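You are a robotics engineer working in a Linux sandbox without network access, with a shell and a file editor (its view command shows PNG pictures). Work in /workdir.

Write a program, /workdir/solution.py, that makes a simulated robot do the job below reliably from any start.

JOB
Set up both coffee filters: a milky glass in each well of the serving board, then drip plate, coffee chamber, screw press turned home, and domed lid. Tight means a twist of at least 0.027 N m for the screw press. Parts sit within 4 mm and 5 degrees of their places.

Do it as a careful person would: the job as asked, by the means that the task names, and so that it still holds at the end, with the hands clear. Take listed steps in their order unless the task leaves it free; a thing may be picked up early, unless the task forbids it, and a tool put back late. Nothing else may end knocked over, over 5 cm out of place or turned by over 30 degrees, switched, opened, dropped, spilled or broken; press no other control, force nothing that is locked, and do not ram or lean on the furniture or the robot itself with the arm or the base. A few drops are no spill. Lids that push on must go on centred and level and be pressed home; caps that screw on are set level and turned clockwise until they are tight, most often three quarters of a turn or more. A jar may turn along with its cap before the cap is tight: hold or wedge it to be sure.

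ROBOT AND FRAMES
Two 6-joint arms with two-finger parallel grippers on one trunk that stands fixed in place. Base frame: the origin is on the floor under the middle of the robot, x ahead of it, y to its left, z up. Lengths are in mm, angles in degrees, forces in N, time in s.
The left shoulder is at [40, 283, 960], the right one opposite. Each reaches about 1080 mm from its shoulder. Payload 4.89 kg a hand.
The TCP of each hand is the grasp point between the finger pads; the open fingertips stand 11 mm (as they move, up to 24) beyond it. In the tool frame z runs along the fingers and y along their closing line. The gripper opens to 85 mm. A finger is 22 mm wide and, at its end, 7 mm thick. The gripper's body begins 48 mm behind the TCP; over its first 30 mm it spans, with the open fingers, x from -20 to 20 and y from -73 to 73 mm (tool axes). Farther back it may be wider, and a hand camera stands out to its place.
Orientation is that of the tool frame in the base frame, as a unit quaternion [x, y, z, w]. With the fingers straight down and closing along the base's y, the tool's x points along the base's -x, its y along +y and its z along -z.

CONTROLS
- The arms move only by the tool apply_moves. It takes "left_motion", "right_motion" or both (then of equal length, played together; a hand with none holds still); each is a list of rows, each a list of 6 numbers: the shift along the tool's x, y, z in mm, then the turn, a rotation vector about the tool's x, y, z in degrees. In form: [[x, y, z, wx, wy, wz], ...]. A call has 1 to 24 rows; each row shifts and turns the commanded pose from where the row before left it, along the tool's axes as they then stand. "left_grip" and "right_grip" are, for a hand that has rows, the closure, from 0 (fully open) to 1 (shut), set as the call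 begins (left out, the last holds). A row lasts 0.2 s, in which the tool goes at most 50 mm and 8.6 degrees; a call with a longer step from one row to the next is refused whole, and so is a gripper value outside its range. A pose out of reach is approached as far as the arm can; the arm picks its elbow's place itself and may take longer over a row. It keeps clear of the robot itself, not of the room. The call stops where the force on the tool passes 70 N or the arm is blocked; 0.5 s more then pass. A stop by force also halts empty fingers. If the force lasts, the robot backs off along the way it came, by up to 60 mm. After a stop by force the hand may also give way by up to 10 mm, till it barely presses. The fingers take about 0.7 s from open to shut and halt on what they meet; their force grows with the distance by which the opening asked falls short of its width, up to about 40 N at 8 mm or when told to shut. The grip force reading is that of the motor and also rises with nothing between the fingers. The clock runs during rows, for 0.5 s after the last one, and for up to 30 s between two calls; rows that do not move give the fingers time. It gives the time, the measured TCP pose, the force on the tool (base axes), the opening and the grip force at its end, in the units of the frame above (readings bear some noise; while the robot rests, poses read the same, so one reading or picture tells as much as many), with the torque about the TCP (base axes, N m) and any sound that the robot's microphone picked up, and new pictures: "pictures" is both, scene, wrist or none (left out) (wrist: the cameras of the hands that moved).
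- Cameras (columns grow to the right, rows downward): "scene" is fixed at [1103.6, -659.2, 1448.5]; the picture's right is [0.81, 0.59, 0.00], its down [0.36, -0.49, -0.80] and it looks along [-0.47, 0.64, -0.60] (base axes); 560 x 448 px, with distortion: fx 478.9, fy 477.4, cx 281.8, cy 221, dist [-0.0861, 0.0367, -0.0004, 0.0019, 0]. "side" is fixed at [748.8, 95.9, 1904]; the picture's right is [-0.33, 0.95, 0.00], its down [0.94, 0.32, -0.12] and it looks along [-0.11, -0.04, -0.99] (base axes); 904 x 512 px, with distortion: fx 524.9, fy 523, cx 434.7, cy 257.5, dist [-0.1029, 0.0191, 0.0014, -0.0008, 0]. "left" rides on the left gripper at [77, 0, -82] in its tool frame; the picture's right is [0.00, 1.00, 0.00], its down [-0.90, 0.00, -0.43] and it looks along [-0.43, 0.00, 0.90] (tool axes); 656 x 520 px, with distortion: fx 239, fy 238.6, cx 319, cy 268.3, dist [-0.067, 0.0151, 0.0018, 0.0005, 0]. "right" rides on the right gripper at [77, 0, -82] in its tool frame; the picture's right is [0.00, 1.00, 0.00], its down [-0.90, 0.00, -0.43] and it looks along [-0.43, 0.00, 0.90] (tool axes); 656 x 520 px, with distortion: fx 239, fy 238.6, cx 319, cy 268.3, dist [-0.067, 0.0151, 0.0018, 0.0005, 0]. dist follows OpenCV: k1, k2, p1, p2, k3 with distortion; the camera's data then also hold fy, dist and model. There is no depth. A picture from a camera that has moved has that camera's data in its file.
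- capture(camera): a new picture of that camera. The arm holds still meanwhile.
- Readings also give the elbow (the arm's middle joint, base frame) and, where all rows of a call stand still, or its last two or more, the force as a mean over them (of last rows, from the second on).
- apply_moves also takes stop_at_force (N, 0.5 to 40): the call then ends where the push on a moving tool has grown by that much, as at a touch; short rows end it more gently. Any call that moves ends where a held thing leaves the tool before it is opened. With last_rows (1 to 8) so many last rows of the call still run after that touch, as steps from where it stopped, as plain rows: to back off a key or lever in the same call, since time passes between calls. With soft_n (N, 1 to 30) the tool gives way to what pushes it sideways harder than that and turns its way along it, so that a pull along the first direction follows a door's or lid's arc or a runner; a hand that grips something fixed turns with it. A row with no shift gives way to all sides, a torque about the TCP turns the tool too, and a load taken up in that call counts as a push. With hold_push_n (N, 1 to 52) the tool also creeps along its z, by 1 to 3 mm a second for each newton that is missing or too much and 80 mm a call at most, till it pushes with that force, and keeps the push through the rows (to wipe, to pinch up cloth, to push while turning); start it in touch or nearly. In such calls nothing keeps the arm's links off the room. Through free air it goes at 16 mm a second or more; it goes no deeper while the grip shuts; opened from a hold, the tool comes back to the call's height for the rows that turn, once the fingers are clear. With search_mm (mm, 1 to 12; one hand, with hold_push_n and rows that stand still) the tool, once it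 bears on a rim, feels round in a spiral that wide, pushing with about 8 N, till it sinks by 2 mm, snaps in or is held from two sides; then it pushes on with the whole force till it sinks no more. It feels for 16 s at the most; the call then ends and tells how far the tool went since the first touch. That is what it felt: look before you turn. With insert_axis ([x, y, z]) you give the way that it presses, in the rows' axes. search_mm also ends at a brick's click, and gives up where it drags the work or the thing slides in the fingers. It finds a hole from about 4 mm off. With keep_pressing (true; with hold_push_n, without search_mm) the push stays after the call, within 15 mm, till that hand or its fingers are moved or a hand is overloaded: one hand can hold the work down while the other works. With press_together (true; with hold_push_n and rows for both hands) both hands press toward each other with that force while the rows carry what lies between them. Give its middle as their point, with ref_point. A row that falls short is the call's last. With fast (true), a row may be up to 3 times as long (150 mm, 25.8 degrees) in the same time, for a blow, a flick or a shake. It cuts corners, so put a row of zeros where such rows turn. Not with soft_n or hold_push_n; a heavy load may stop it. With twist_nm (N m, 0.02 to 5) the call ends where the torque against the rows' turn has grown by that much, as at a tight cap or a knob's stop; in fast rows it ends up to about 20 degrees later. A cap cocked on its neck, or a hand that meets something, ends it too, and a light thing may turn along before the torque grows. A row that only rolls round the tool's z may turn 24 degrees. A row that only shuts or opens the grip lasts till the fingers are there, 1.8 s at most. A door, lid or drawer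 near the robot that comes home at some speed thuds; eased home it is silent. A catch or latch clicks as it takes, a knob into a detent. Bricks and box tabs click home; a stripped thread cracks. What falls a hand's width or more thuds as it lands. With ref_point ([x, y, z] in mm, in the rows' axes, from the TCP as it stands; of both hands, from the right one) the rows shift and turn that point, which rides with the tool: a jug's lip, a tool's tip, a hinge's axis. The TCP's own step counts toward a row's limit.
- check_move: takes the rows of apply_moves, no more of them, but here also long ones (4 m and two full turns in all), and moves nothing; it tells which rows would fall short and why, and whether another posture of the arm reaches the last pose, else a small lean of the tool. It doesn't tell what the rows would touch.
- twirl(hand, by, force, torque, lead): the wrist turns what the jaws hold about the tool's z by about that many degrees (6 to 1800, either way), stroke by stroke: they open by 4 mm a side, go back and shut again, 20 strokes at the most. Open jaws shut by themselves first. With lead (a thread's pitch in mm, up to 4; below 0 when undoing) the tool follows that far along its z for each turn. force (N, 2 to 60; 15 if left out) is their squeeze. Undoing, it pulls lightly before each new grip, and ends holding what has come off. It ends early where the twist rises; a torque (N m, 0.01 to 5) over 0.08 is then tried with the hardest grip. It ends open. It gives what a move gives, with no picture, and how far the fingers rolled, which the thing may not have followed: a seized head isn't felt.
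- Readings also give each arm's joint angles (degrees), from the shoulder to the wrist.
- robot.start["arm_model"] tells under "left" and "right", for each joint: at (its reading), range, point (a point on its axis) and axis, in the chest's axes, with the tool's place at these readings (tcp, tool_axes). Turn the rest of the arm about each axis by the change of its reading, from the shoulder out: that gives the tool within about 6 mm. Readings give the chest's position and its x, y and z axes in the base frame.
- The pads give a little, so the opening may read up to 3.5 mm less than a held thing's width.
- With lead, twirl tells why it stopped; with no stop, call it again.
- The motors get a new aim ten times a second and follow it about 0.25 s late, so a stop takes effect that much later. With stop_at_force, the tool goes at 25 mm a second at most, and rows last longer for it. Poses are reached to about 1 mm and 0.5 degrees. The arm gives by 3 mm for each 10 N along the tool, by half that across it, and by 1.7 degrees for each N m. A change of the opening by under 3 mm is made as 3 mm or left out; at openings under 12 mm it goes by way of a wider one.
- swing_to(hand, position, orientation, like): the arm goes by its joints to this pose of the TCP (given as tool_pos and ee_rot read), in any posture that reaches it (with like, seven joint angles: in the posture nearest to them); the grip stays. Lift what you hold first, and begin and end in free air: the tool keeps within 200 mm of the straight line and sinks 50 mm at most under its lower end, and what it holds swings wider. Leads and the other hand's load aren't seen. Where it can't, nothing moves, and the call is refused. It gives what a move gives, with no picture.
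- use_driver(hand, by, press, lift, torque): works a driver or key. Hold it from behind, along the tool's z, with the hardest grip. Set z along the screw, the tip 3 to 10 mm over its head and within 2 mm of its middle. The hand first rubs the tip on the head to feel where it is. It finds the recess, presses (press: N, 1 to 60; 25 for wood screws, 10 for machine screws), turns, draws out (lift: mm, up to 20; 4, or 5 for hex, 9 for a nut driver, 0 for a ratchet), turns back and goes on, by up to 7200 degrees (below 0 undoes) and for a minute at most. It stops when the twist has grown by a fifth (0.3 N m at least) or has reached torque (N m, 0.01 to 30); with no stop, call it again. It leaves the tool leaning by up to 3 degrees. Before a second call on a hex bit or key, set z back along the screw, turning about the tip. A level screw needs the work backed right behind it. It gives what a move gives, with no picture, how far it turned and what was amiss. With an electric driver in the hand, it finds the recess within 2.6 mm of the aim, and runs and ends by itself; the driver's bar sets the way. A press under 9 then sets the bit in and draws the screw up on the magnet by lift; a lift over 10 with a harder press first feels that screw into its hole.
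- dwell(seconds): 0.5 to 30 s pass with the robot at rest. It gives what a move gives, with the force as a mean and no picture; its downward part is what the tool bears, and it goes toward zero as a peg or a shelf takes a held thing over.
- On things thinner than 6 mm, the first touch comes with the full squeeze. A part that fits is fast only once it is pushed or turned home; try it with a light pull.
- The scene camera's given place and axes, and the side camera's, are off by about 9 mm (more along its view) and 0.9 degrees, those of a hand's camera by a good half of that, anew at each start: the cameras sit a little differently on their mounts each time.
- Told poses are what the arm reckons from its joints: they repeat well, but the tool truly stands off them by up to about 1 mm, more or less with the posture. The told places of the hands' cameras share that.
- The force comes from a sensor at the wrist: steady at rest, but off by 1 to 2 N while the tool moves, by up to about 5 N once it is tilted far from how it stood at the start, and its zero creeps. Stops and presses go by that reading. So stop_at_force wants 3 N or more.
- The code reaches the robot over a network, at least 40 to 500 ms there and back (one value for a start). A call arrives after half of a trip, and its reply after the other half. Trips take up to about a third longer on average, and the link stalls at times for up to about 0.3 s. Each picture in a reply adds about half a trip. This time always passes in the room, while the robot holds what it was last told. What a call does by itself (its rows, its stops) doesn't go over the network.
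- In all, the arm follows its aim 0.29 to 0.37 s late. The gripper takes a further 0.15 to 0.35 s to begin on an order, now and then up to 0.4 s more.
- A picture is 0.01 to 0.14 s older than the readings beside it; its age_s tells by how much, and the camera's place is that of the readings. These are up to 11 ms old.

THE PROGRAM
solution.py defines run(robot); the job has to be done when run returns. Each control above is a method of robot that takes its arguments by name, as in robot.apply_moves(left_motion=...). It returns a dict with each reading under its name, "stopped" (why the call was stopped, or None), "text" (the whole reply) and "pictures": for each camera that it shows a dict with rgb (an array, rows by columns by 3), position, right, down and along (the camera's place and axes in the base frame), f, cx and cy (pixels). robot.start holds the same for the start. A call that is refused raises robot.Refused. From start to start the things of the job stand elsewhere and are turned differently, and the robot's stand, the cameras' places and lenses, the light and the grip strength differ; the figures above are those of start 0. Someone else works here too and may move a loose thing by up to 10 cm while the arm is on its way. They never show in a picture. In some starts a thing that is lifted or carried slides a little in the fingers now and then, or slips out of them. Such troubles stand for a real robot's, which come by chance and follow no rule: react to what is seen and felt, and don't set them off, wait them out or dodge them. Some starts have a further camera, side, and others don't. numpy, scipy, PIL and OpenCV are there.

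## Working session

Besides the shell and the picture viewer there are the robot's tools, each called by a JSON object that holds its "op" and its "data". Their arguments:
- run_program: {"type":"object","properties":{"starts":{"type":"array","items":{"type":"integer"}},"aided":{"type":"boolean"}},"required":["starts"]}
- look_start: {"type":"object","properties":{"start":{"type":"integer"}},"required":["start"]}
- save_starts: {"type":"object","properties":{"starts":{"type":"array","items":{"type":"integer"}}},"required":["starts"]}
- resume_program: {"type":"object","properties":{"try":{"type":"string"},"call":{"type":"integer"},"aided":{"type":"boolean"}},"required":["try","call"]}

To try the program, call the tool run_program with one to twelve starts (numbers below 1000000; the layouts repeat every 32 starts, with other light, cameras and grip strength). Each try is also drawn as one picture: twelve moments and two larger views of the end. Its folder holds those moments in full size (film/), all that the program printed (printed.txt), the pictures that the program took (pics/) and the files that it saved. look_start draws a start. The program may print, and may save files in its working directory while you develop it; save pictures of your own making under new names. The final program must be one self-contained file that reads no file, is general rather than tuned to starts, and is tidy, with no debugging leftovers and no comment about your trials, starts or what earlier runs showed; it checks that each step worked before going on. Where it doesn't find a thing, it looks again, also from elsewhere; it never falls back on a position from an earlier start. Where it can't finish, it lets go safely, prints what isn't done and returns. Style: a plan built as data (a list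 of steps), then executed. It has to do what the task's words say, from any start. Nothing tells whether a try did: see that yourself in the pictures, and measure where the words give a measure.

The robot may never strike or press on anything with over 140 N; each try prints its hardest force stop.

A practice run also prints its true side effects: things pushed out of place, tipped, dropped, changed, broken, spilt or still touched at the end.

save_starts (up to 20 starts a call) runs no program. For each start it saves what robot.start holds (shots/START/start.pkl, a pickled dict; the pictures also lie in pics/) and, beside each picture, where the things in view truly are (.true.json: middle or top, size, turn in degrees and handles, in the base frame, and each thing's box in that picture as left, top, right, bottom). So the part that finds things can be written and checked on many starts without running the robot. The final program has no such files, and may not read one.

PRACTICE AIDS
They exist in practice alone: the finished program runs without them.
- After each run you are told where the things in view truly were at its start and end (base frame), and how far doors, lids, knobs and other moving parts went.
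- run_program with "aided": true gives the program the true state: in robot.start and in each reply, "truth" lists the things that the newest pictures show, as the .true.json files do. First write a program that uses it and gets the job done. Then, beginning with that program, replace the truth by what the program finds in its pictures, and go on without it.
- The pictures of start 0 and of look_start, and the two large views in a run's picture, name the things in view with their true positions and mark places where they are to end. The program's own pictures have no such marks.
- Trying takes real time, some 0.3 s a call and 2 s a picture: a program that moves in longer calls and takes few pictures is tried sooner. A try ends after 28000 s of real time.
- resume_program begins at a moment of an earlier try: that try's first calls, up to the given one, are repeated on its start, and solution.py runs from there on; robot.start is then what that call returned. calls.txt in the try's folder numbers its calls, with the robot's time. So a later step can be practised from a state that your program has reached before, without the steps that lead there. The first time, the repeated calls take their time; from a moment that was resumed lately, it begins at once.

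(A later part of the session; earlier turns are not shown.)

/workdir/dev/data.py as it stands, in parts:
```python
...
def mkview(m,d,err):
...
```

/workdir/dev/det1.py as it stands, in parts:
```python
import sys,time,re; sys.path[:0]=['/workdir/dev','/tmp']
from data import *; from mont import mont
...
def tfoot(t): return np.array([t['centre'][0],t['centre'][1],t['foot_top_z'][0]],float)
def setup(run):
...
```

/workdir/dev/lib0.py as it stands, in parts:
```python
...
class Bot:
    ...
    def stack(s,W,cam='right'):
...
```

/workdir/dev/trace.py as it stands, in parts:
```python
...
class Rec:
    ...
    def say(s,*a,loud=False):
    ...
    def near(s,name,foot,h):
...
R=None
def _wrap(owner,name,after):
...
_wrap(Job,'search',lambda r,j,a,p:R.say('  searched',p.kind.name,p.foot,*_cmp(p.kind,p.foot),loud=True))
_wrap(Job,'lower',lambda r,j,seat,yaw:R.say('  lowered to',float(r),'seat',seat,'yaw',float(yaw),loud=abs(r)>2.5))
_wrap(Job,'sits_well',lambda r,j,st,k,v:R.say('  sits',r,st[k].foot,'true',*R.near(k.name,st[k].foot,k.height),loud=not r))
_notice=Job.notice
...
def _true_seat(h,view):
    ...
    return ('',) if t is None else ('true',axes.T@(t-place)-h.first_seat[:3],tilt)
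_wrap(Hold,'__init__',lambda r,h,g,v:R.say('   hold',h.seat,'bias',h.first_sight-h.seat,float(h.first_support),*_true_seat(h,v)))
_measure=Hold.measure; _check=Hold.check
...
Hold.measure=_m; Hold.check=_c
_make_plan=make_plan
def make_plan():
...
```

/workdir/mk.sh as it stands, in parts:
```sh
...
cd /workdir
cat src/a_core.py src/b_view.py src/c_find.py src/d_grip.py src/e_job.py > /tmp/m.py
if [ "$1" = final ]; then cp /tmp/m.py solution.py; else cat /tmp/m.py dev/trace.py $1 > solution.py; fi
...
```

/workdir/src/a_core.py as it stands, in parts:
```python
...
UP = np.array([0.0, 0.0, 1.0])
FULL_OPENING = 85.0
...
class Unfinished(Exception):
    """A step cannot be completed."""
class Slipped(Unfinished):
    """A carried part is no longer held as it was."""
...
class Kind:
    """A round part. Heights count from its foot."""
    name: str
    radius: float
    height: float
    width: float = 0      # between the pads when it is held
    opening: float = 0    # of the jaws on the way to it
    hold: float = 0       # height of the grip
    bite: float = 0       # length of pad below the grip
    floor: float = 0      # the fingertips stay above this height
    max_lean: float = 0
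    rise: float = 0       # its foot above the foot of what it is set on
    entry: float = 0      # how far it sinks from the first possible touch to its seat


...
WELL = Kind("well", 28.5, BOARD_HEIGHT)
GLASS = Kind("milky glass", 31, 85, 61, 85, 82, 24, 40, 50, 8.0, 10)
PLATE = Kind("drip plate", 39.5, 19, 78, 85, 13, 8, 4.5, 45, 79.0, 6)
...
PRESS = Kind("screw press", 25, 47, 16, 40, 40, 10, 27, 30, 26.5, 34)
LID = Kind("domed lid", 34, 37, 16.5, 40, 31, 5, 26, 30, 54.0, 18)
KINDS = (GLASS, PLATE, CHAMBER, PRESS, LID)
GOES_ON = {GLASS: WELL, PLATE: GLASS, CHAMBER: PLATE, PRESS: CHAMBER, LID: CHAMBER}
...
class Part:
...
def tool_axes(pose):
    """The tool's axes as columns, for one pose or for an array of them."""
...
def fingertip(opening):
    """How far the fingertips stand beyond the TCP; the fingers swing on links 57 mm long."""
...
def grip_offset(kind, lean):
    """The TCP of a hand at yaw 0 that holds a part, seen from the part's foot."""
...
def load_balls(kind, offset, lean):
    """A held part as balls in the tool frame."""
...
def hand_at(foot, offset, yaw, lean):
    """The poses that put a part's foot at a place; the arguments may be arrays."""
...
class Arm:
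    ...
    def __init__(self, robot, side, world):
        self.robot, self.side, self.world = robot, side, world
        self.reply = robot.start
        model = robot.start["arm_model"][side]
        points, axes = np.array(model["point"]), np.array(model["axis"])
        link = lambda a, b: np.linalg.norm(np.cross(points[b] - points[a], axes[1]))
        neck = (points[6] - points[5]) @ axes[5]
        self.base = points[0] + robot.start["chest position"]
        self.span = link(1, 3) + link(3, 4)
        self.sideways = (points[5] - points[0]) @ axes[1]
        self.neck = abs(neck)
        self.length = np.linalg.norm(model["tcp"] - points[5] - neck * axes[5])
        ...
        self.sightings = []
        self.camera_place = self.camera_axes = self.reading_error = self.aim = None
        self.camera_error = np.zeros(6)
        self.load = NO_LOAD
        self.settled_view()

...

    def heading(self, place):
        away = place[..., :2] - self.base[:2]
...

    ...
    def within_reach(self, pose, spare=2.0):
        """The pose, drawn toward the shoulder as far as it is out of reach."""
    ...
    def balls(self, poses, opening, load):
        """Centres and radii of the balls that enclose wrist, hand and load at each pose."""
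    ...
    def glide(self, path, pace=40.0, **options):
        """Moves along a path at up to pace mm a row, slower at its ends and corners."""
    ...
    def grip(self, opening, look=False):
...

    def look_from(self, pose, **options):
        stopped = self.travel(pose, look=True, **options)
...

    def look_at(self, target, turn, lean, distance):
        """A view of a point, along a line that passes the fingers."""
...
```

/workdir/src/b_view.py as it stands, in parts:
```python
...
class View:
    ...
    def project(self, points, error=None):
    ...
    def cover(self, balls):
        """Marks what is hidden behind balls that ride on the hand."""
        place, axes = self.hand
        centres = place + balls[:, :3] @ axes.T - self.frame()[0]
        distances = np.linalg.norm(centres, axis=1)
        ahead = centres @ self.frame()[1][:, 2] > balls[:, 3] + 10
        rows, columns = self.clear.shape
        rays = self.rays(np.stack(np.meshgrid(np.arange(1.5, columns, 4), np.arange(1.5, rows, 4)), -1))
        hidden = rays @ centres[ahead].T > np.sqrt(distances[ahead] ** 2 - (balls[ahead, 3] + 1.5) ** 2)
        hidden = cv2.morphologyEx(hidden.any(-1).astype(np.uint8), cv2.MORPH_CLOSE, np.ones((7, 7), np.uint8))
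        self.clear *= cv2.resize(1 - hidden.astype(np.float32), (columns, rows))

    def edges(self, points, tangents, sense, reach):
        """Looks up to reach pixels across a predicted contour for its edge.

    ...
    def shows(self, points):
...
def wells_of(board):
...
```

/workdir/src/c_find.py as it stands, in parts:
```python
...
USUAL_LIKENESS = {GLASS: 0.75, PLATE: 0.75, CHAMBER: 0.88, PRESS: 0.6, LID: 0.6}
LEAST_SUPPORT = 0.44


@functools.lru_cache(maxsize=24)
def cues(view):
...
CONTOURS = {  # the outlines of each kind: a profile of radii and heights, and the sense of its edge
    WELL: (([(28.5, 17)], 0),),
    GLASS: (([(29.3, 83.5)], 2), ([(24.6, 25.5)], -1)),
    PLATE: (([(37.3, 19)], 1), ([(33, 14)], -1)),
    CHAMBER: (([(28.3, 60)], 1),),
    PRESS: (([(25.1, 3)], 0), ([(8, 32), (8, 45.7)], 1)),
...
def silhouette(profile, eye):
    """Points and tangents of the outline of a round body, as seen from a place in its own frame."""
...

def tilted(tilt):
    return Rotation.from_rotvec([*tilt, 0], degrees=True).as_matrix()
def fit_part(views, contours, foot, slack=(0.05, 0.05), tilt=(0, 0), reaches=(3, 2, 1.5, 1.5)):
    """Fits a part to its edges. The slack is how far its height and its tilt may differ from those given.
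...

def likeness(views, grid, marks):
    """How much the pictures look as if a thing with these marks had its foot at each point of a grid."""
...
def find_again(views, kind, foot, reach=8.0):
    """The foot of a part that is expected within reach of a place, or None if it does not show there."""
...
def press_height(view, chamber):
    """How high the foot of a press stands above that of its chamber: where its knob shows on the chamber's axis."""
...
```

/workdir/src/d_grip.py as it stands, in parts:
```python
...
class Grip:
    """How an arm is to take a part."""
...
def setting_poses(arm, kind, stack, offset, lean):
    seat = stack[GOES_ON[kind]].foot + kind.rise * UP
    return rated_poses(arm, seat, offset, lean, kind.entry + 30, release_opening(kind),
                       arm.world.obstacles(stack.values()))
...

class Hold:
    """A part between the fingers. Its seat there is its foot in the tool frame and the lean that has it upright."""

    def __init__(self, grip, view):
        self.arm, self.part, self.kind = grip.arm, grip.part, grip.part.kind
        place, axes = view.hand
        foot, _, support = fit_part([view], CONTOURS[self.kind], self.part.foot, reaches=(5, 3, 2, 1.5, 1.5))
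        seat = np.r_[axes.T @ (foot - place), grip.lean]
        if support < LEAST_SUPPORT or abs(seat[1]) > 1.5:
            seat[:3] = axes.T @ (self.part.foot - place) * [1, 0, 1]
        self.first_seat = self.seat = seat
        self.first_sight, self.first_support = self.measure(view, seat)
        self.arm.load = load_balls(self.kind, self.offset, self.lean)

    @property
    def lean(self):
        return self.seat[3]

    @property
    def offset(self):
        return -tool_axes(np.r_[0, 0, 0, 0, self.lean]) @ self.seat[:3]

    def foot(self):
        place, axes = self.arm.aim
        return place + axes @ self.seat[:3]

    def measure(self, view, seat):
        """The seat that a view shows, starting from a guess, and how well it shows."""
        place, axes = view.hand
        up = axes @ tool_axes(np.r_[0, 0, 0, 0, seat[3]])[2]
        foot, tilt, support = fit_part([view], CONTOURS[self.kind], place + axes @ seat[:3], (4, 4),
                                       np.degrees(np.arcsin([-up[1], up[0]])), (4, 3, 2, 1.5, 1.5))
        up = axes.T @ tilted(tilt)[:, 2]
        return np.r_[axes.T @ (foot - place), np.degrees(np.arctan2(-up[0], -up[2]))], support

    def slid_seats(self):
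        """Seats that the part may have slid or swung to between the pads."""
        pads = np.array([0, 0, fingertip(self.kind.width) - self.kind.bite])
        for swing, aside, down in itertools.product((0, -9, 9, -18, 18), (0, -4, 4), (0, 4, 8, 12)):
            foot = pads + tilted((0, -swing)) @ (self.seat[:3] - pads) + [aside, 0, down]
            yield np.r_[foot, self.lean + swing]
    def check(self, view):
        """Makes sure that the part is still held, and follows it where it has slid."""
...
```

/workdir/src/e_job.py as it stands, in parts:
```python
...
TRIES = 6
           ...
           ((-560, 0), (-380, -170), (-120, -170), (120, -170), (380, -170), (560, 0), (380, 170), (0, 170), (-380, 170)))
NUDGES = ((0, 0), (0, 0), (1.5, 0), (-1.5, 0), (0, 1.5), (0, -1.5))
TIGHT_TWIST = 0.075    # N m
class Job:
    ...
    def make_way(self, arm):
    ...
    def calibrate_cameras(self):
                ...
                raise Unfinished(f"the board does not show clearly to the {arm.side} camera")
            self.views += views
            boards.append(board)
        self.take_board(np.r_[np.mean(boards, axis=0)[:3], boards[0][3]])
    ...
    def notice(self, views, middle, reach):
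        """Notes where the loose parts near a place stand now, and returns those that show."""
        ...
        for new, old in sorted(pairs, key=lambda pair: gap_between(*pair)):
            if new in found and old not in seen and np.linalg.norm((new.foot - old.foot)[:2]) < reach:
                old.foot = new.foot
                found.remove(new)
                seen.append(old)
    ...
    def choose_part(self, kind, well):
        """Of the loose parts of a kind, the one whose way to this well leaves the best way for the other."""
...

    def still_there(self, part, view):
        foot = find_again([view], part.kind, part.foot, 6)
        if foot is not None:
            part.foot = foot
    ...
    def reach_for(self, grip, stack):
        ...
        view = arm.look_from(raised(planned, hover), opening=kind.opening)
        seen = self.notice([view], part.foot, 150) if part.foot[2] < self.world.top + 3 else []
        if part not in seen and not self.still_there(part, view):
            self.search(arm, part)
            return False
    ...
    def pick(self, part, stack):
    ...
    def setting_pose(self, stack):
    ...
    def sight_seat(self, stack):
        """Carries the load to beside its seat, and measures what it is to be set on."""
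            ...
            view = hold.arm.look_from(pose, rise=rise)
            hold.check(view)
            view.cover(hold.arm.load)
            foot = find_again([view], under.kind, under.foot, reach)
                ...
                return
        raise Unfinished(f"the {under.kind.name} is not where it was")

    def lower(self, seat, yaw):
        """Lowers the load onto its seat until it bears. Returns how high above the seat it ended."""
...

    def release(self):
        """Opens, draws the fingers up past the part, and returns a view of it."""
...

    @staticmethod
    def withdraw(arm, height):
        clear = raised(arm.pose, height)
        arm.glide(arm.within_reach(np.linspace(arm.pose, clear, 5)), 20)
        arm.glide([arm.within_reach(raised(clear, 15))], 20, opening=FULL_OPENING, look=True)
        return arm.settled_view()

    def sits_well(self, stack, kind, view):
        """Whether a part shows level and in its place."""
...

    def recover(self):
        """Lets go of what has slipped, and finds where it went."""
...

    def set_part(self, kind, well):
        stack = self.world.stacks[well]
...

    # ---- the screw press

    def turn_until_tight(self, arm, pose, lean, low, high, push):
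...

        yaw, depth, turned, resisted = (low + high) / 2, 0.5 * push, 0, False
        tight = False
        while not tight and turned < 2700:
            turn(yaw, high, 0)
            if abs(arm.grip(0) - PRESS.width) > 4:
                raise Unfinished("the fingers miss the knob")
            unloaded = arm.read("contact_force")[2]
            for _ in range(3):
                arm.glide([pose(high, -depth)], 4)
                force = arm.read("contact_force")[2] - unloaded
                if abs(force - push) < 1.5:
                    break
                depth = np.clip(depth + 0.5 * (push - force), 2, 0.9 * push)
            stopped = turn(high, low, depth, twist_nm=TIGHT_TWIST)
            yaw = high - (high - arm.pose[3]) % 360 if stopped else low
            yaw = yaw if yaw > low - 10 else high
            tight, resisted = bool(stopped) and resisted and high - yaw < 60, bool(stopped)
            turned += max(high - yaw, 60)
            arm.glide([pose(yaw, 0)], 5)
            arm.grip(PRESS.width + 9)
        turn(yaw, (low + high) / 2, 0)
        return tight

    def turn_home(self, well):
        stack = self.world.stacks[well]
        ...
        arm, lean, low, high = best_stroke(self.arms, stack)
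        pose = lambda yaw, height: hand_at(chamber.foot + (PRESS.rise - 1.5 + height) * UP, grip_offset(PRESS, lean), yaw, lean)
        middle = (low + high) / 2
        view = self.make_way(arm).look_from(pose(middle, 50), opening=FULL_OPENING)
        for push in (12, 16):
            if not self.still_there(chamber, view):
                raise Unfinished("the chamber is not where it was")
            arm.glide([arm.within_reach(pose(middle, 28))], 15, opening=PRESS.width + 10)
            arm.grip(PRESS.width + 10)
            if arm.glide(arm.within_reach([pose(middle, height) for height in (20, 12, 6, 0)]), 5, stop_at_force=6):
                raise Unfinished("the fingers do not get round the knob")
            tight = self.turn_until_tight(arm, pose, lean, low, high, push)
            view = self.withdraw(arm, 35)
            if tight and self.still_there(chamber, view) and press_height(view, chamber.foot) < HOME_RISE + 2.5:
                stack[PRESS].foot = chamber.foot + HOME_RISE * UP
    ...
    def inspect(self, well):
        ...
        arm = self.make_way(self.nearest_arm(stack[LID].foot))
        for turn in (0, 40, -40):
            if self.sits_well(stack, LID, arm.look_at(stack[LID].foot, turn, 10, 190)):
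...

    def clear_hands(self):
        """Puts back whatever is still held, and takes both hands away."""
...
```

View /workdir/v/a.png

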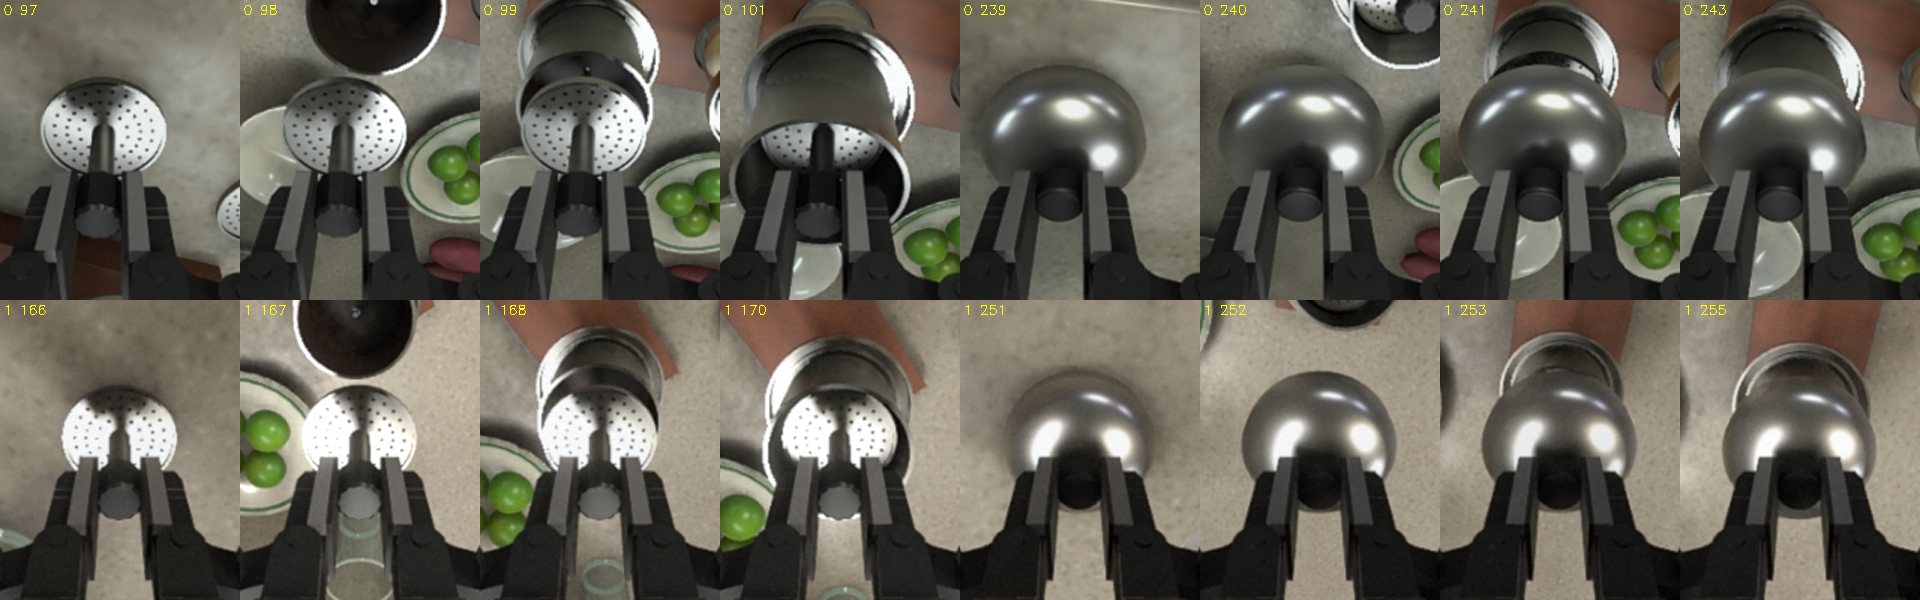

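```bash
cd /workdir; cat > dev/ed.py <<'E'
class Ed:
    def __init__(s,name): s.p='/workdir/src/'+name; s.s=open(s.p).read()
    def rep(s,a,b,n=1):
        assert s.s.count(a)==n,(s.s.count(a),a); s.s=s.s.replace(a,b); return s
    def between(s,a,b,new):
        assert s.s.count(a)==1,a
        i=s.s.index(a); j=s.s.index(b,i) if b else len(s.s); s.s=s.s[:i]+new+s.s[j:]; return s
    def __enter__(s): return s
    def __exit__(s,*e):
        if e[0] is None: open(s.p,'w').write(s.s)
E
python3 - <<'E'
import sys; sys.path[:0]=['/workdir/dev']
from ed import Ed
with Ed('a_core.py') as e:
    e.rep("    entry: float = 0      # how far it sinks from the first possible touch to its seat\n","    lip: float = 0        # how far above its seat it stands when it rests on the rim around that\n")
    e.rep("40, 50, 8.0, 10)","40, 50, 8.0, 9)").rep("26, 30, 54.0, 18)","26, 30, 54.0, 6)")
    e.rep("        self.camera_place = self.camera_axes = self.reading_error = self.aim = None\n","        self.camera_place = self.camera_axes = self.reading_error = self.aim = self.wells = None\n")
    e.rep('''    def heading(self, place):''','''    def well_below(self, place):
        """The point on the nearest well's axis, as this arm sees it, that is level with a place."""
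        return np.r_[min(self.wells, key=lambda well: np.linalg.norm(well - place))[:2], place[2]]

    def heading(self, place):''')
with Ed('b_view.py') as e:
    e.between('''        place, axes = self.hand
        centres = place''','''    def edges(''','''        place, axes = self.hand
        centres = place + balls[:, :3] @ axes.T - self.frame()[0]
        ahead = centres @ self.frame()[1][:, 2] > balls[:, 3] + 10
        rows, columns = self.clear.shape
        rays = self.rays(np.stack(np.meshgrid(np.arange(1.5, columns, 4), np.arange(1.5, rows, 4)), -1))
        for side in (ahead & (balls[:, 1] >= 0), ahead & (balls[:, 1] <= 0)):
            hidden = rays @ centres[side].T > np.sqrt(np.sum(centres[side] ** 2, 1) - (balls[side, 3] + 1.5) ** 2)
            hidden = cv2.morphologyEx(hidden.any(-1).astype(np.uint8), cv2.MORPH_CLOSE, np.ones((7, 7), np.uint8))
            self.clear *= cv2.resize(1 - hidden.astype(np.float32), (columns, rows))

''')
with Ed('c_find.py') as e:
    e.between('def tilted(','def likeness(','''def fit_part(views, contours, foot, axes=np.eye(3), freedoms=ON_LEVEL, reaches=(3, 2, 1.5, 1.5)):
    """Fits a part to its edges. Each freedom is a shift and a turn about its foot, of a size that is to be expected.

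    Returns its foot, its axes, and the share of its visible outlines that lies on an edge.
    """
    def moved(amounts):
        change = amounts @ freedoms
        return foot + change[:3], Rotation.from_rotvec(change[3:], degrees=True).as_matrix() @ axes

    def misses(amounts):
        place, frame = moved(amounts)
        return np.concatenate([np.sum((view.project(place + points @ frame.T) - pixels) * normals, 1) * weights
                               for view, points, pixels, normals, weights in found])

    guess, unit = np.zeros(len(freedoms)), np.eye(len(freedoms))
    for reach in reaches:
        found, visible, (place, frame) = [], 0, moved(guess)
        for view, (profile, sense) in itertools.product(views, contours):
            points, tangents = silhouette(profile, (view.frame()[0] - place) @ frame)
            found.append((view, points, *view.edges(place + points @ frame.T, tangents @ frame.T, sense, reach)))
            visible += view.shows(place + points @ frame.T).sum()
        for _ in range(3):
            miss = misses(guess)
            trust = 1 / np.sqrt(1 + (miss / (reach / 4)) ** 2)
            slopes = np.stack([misses(guess + 0.01 * step) - miss for step in unit], 1) / 0.01
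            guess = guess - np.linalg.lstsq(np.vstack([slopes * trust[:, None], unit]), np.r_[miss * trust, guess], None)[0]
    weights = np.concatenate([entry[-1] for entry in found])
    on_edge = (abs(misses(guess)) < 0.7 * weights) & (weights > 0.15)
    return *moved(guess), on_edge.sum() / max(visible, 25)


''')
    e.rep('''LEAST_SUPPORT = 0.44
''','''LEAST_SUPPORT = 0.44
ON_LEVEL = np.diag([20.0, 20, 0, 0, 0, 0])[:2]
ANY_WAY = np.diag([20.0, 20, 2, 2, 2, 0])[:5]
''')
with Ed('d_grip.py') as e:
    e.rep('kind.entry','kind.lip',2)
    e.between('class Hold:',None,'''class Hold:
    """A part between the fingers. Its seat there is its foot in the tool frame and the lean that has it upright."""

    def __init__(self, grip, view):
        self.arm, self.part, self.kind = grip.arm, grip.part, grip.part.kind
        self.pads = np.array([0, 0, fingertip(self.kind.width) - self.kind.bite])
        place, axes = view.hand
        foot, _, support = fit_part([view], CONTOURS[self.kind], self.part.foot, reaches=(5, 3, 2, 1.5, 1.5))
        seat = np.r_[axes.T @ (foot - place), grip.lean]
        if support < LEAST_SUPPORT or abs(seat[1]) > 1.5:
            seat[:3] = axes.T @ (self.part.foot - place) * [1, 0, 1]
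        self.bias = self.measure(view, seat, 1.0)[0] - seat
        self.seat = seat
        self.arm.load = load_balls(self.kind, self.offset, self.lean)

    @property
    def lean(self):
        return self.seat[3]

    @property
    def offset(self):
        return -tool_axes(np.r_[0, 0, 0, 0, self.lean]) @ self.seat[:3]

    def foot(self):
        place, axes = self.arm.aim
        return place + axes @ self.seat[:3]

    def measure(self, view, seat, play):
        """The seat that a view shows within some play of a guess, and how well it shows there."""
        place, axes = view.hand
        swing = np.r_[np.cross(np.radians(axes[:, 1]), axes @ (seat[:3] - self.pads)), axes[:, 1]]
        freedoms = play * np.array([np.r_[axes[:, 0], 0, 0, 0], np.r_[axes[:, 2], 0, 0, 0], swing])
        foot, frame, support = fit_part([view], CONTOURS[self.kind], place + axes @ seat[:3],
                                        axes @ tool_axes(np.r_[0, 0, 0, 0, seat[3]]).T, freedoms,
                                        (4, 3, 2, 1.5) if play > 1 else (2, 1.5))
        up = axes.T @ frame[:, 2]
        return np.r_[axes.T @ (foot - place), np.degrees(np.arctan2(-up[0], -up[2]))], support

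    def slid_seats(self):
        """Seats that the part may have slid or swung to between the pads."""
        for swing, aside, down in itertools.product((0, -8, 8, -16, 16), (0, -3, 3), (0, 3, 6, 10)):
            turn = Rotation.from_euler("y", -swing, degrees=True)
            yield np.r_[self.pads + turn.apply(self.seat[:3] - self.pads) + [aside, 0, down], self.lean + swing]

    def support(self, view):
        """How well a view shows the part where it sat before."""
        if abs(self.arm.read("grip_width") - self.kind.width) > 5:
            raise Slipped(f"the {self.kind.name} has left the fingers")
        return self.measure(view, self.seat + self.bias, 0.1)[1]

    def follow(self, view):
        """Follows the part where it has slid."""
        before = self.support(view)
        if before < 0.65:
            fits = [self.measure(view, seat + self.bias, 2.0) for seat in self.slid_seats()]
            seat, support = max(fits, key=lambda fit: fit[1] - 0.005 * np.linalg.norm(fit[0] - self.bias - self.seat))
            if support > max(before + 0.25, LEAST_SUPPORT):
                self.seat = seat - self.bias
                self.arm.load = load_balls(self.kind, self.offset, self.lean)
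''')
with Ed('e_job.py') as e:
    e.rep('''            self.views += views
            boards.append(board)''','''            arm.wells = wells_of(board)
            self.views += views
            boards.append(board)''')
    e.rep('''            if new in found and old not in seen and np.linalg.norm((new.foot - old.foot)[:2]) < reach:
                old.foot = new.foot
''','''            moved = np.linalg.norm(new.foot - old.foot)
            if new in found and old not in seen and moved < reach:
                old.foot = new.foot if moved > 10 else old.foot
''')
    e.rep('''    def still_there(self, part, view):
        foot = find_again([view], part.kind, part.foot, 6)
''','''    @staticmethod
    def still_there(part, view, reach=6.0):
        """Whether a view shows a part near its place; if so, that is measured anew."""
        foot = find_again([view], part.kind, part.foot, reach)
''')
    e.rep('''        seen = self.notice([view], part.foot, 150) if part.foot[2] < self.world.top + 3 else []
        if part not in seen and not self.still_there(part, view):
''','''        seen = self.notice([view], part.foot, 150) if part.foot[2] < self.world.top + 3 else []
        if not self.still_there(part, view, 11) and part not in seen:
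''')
    e.between('''            hold.check(view)
            view.cover''','''        raise Unfinished(f"the {under''','''            hold.follow(view)
            view.cover(hold.arm.load)
            if self.still_there(under, view, reach):
                return
''')
    e.between('    def lower(self','    def release(self','''    def lower(self, seat, yaw, wary):
        """Lowers the load until it bears, and tells whether that is in its seat."""
        hold, arm, kind = self.hold, self.hold.arm, self.hold.kind
        above = lambda height: hand_at(seat + height * UP, hold.offset, yaw, hold.lean)
        if hold.support(arm.look_from(above(kind.lip + 12))) < LEAST_SUPPORT and wary:
            return False
        arm.glide([above(kind.lip + 8), above(kind.lip + 4)], 8)
        arm.glide([above(-8)], 2.5, stop_at_force=4)
        hold.make_sure()
        if hold.foot()[2] - seat[2] > kind.lip / 2 + 0.5:
            return False
        if kind in (PRESS, LID):
            arm.glide([above(-14)], 2.5, stop_at_force=12)
        return True

    def put(self, stack):
        kind = self.hold.kind
        for attempt, nudge in enumerate(NUDGES):
            self.sight_seat(stack)
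            seat = stack[GOES_ON[kind]].foot + [*nudge, kind.rise]
            if self.lower(seat, self.setting_pose(stack)[3], wary=attempt == 0):
                self.hold.part.foot = np.r_[self.hold.foot()[:2], seat[2]]
                stack[kind] = self.hold.part
                return
        raise Unfinished("it does not go into its seat")

''')
    e.rep("NUDGES = ((0, 0), (0, 0), (1.5","NUDGES = ((0, 0), (0, 0), (0, 0), (1.5")
    e.between('    def sits_well(','    def recover(','''    def sits_well(self, stack, kind, view, leeway):
        """Whether a part shows level and in its place."""
        part, under = stack[kind], stack[GOES_ON[kind]]
        if kind is PRESS:
            return self.still_there(under, view) and press_height(view, under.foot) < PRESS.rise + 5
        if not self.still_there(part, view):
            return False
        upright = fit_part([view], CONTOURS[kind], part.foot, freedoms=ANY_WAY)[1][2, 2] > np.cos(np.radians(leeway + 1))
        return upright and np.linalg.norm((part.foot - under.foot)[:2]) < leeway

''')
    e.between('    def set_part(self','    # ---- the screw press','''    def carry_to(self, stack, part):
        for attempt in range(TRIES):
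            self.pick(part, stack)
            try:
                self.put(stack)
            except Slipped:
                self.recover()
                continue
            if self.sits_well(stack, part.kind, self.release(), min(3 + 0.5 * attempt, 4)):
                return
        raise Unfinished("it does not stay in its seat")

    def set_part(self, kind, well):
        self.carry_to(self.world.stacks[well], self.choose_part(kind, well))

''')
    e.between('''        yaw, depth, turned, resisted''','''    def turn_home(''','''        yaw, depth, turned, resisted = (low + high) / 2, 0.5 * push, 0, False
        for start in itertools.cycle((high, high - min(80, (high - low) / 3))):
            turn(yaw, start, 0)
            if abs(arm.grip(0) - PRESS.width) > 4:
                raise Unfinished("the fingers miss the knob")
            unloaded = arm.read("contact_force")[2]
            for _ in range(3):
                arm.glide([pose(start, -depth)], 4)
                force = arm.read("contact_force")[2] - unloaded
                if abs(force - push) < 1.5:
                    break
                depth = np.clip(depth + 0.5 * (push - force), 2, 0.9 * push)
            stopped = turn(start, low, depth, twist_nm=TIGHT_TWIST)
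            yaw = np.clip(arm.pose[3], low, start)
            arm.glide([pose(yaw, 0)], 5)
            arm.grip(PRESS.width + 9)
            tight, resisted = bool(stopped) and resisted and start - yaw < 60, bool(stopped)
            turned += max(start - yaw, 60)
            if tight or turned > 2700:
                turn(yaw, (low + high) / 2, 0)
                return tight

''')
    e.between('''        pose = lambda yaw, height: hand_at(chamber''','''            arm.glide([arm.within_reach(pose(middle, 28))]''','''        middle = (low + high) / 2

        def pose(yaw, height):
            aside = arm.well_below(chamber.foot) - chamber.foot
            axis = chamber.foot + aside * min(1, 2 / (np.linalg.norm(aside) + 1e-6))
            return hand_at(axis + (PRESS.rise - 1.5 + height) * UP, grip_offset(PRESS, lean), yaw, lean)

        view = self.make_way(arm).look_from(pose(middle, 50), opening=FULL_OPENING)
        for push in (12, 16):
            if not self.still_there(chamber, view):
                raise Unfinished("the chamber is not where it was")
''')
    e.rep('''            arm.glide([arm.within_reach(pose(middle, 28))], 15, opening=PRESS.width + 10)
            arm.grip(PRESS.width + 10)
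''','''            arm.grip(PRESS.width + 10)
''')
    e.rep("for height in (20, 12, 6, 0)]","for height in (28, 20, 12, 6, 0)]")
    e.between('''        for turn in (0, 40, -40):''','''    def clear_hands''','''        lid = stack[LID]
        for turn in (0, 40, -40):
            if self.still_there(lid, arm.look_at(lid.foot, turn, 10, 190)):
                if np.linalg.norm(lid.foot - arm.well_below(lid.foot)) < 4:
                    return
        self.carry_to(stack, lid)

''')
with Ed('d_grip.py') as e:
    e.rep('''    def support(self, view):
        """How well a view shows the part where it sat before."""
        if abs(self.arm.read("grip_width") - self.kind.width) > 5:
            raise Slipped(f"the {self.kind.name} has left the fingers")
''','''    def make_sure(self):
        if abs(self.arm.read("grip_width") - self.kind.width) > 5:
            raise Slipped(f"the {self.kind.name} has left the fingers")

    def support(self, view):
        """How well a view shows the part where it sat before."""
        self.make_sure()
''')
p='/workdir/dev/trace.py'; s=open(p).read()
a=s.index("_wrap(Hold,'__init__'"); b=s.index("_make_plan=")
s=s[:a]+'''def _h0(r,h,g,v):
    h.first_seat=h.seat; ts=_true_seat(h,v); h.true0=ts[1] if len(ts)>1 else np.zeros(3); R.say('   hold',h.seat,'bias',h.bias,*ts)
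_wrap(Hold,'__init__',_h0)
def _sup(r,h,v):
    ts=_true_seat(h,v)
    if len(ts)>1: ts=('true',ts[1]-h.true0,ts[2])
    R.say('   support',h.kind.name,float(r),*ts,loud=r<0.5 or (len(ts)>1 and (np.linalg.norm(ts[1])>2.8 or ts[2]>2)))
_wrap(Hold,'support',_sup)
_follow=Hold.follow
def _f(h,v):
    old=h.seat; _follow(h,v)
    if h.seat is not old: R.say('   SLID',h.seat-h.first_seat,float(h.measure(v,h.seat+h.bias,0.1)[1]),loud=True)
Hold.follow=_f
'''+s[b:]
s=s.replace("lambda r,j,seat,yaw:R.say('  lowered to',float(r),'seat',seat,'yaw',float(yaw),loud=abs(r)>2.5))","lambda r,j,seat,yaw,wary:R.say('  lowered',r,j.hold.foot()-seat,'seat',seat,'yaw',float(yaw),loud=not r))")
s=s.replace("lambda r,j,st,k,v:R.say('  sits',r,st[k].foot,'true',*R.near(k.name,st[k].foot,k.height),loud=not r))","lambda r,j,st,k,v,l:R.say('  sits',k.name,r,'off',(st[k].foot-st[GOES_ON[k]].foot)[:2],'tilt',float(np.degrees(np.arccos(fit_part([v],CONTOURS[k],st[k].foot,freedoms=ANY_WAY)[1][2,2]))),'true',*R.near(k.name,st[k].foot,k.height),loud=not r))")
open(p,'w').write(s)
E
./mk.sh; cat > /tmp/u9.py <<'E'
import sys; sys.path[:0]=['/workdir/dev']
from det1 import *
class A:
    def read(s,n): return s.w
for run in sys.argv[1:]:
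    L,P,errs,b=setup(run); h=None; line=''
    for p in P:
        k=p['kind']
        if p['tag'].endswith('pick/grip'):
            print(line); v=mkview(m,p,errs[p['cam']]); a=A(); a.w=k.width; place,ax=v.hand; lean=round(np.degrees(np.arctan2(-ax[2,0],-ax[2,2]))/5)*5
            t=min([t for t in p['truth'] if t['name']==k.name],key=lambda t:np.linalg.norm(np.array(t['centre'])-place)); f=tfoot(t); f[2]+=b[2]-800
            f=m.find_again([mkview(m,P[P.index(p)-2],errs[p['cam']])],k,f,6)
            h=m.Hold(m.Grip(0,a,m.Part(k,f),0,lean),v); s0=h.seat; line='%s %s %s'%(run[-2:],k.name[-5:],h.bias.round(1))
        elif 'put' in p['tag'] and 'look_from' in p['tag']:
            v=mkview(m,p,errs[p['cam']]); line+=' %s %.2f'%('S' if 'sight' in p['tag'] else 'O',h.support(v)); t0=time.time(); h.follow(v)
            if h.seat is not s0: line+=' SLID %s %.2f %.1fs'%((h.seat-s0).round(1),h.support(v),time.time()-t0); h.seat=s0
    print(line)
E
python3 /tmp/u9.py 015_start0 015_start1
```

```text
t0 glass [ 0.9 -0.  -1.2  0.3] S 0.67 O 0.89
t0 glass [ 0.8 -0.  -0.9  0.4] S 0.75 O 0.75
t0 plate [ 0.1  0.  -0.1  0.1] S 0.93 O 0.93
t0 plate [ 0.3  0.  -0.4 -0.1] S 0.86 O 0.85
t0 amber [-0.  -0.  -0.1 -0.1] S 1.00 O 1.00
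t0 amber [-0.2 -0.   0.   0. ] S 0.84 O 0.89
t0 press [-0.1  0.  -0.  -0.1] S 0.63 O 0.65
t0 press [ 0.2 -0.  -0.4  0.2] S 0.54 O 0.44
t0 d lid [-0.1  0.   0.1 -0.3] S 0.59 O 0.64
t0 d lid [ 0.1  0.  -0.1  0. ] S 0.67 O 0.62

t1 glass [ 1.   0.  -0.2  0.6] S 0.65 O 0.67
t1 glass [ 0.6  0.  -0.8  0.1] S 0.61 O 0.74
t1 plate [-0.2  0.   0.2 -0.2] S 0.79 O 0.83
t1 plate [-0.1  0.  -0.  -0.2] S 0.63 O 0.59
t1 amber [ 0.1 -0.   0.1  0.4] S 0.70 O 0.77
t1 amber [-0.2  0.   0.   0. ] S 0.98 O 0.95
t1 press [ 0.1  0.  -0.5 -0.3] S 0.66 O 0.73
t1 press [ 0.3  0.  -0.5  0.1] S 0.50 SLID [ 1.2 -0.  -1.7  0. ] 0.74 0.5s O 0.76
t1 d lid [ 0.2  0.  -0.4  0.5] S 0.69 O 0.48
t1 d lid [-0.2 -0.   0.2 -0.2] S 0.77 O 0.72
t1 d lid [ 0.   0.  -0.1  0.1] S 0.69 O 0.70
```

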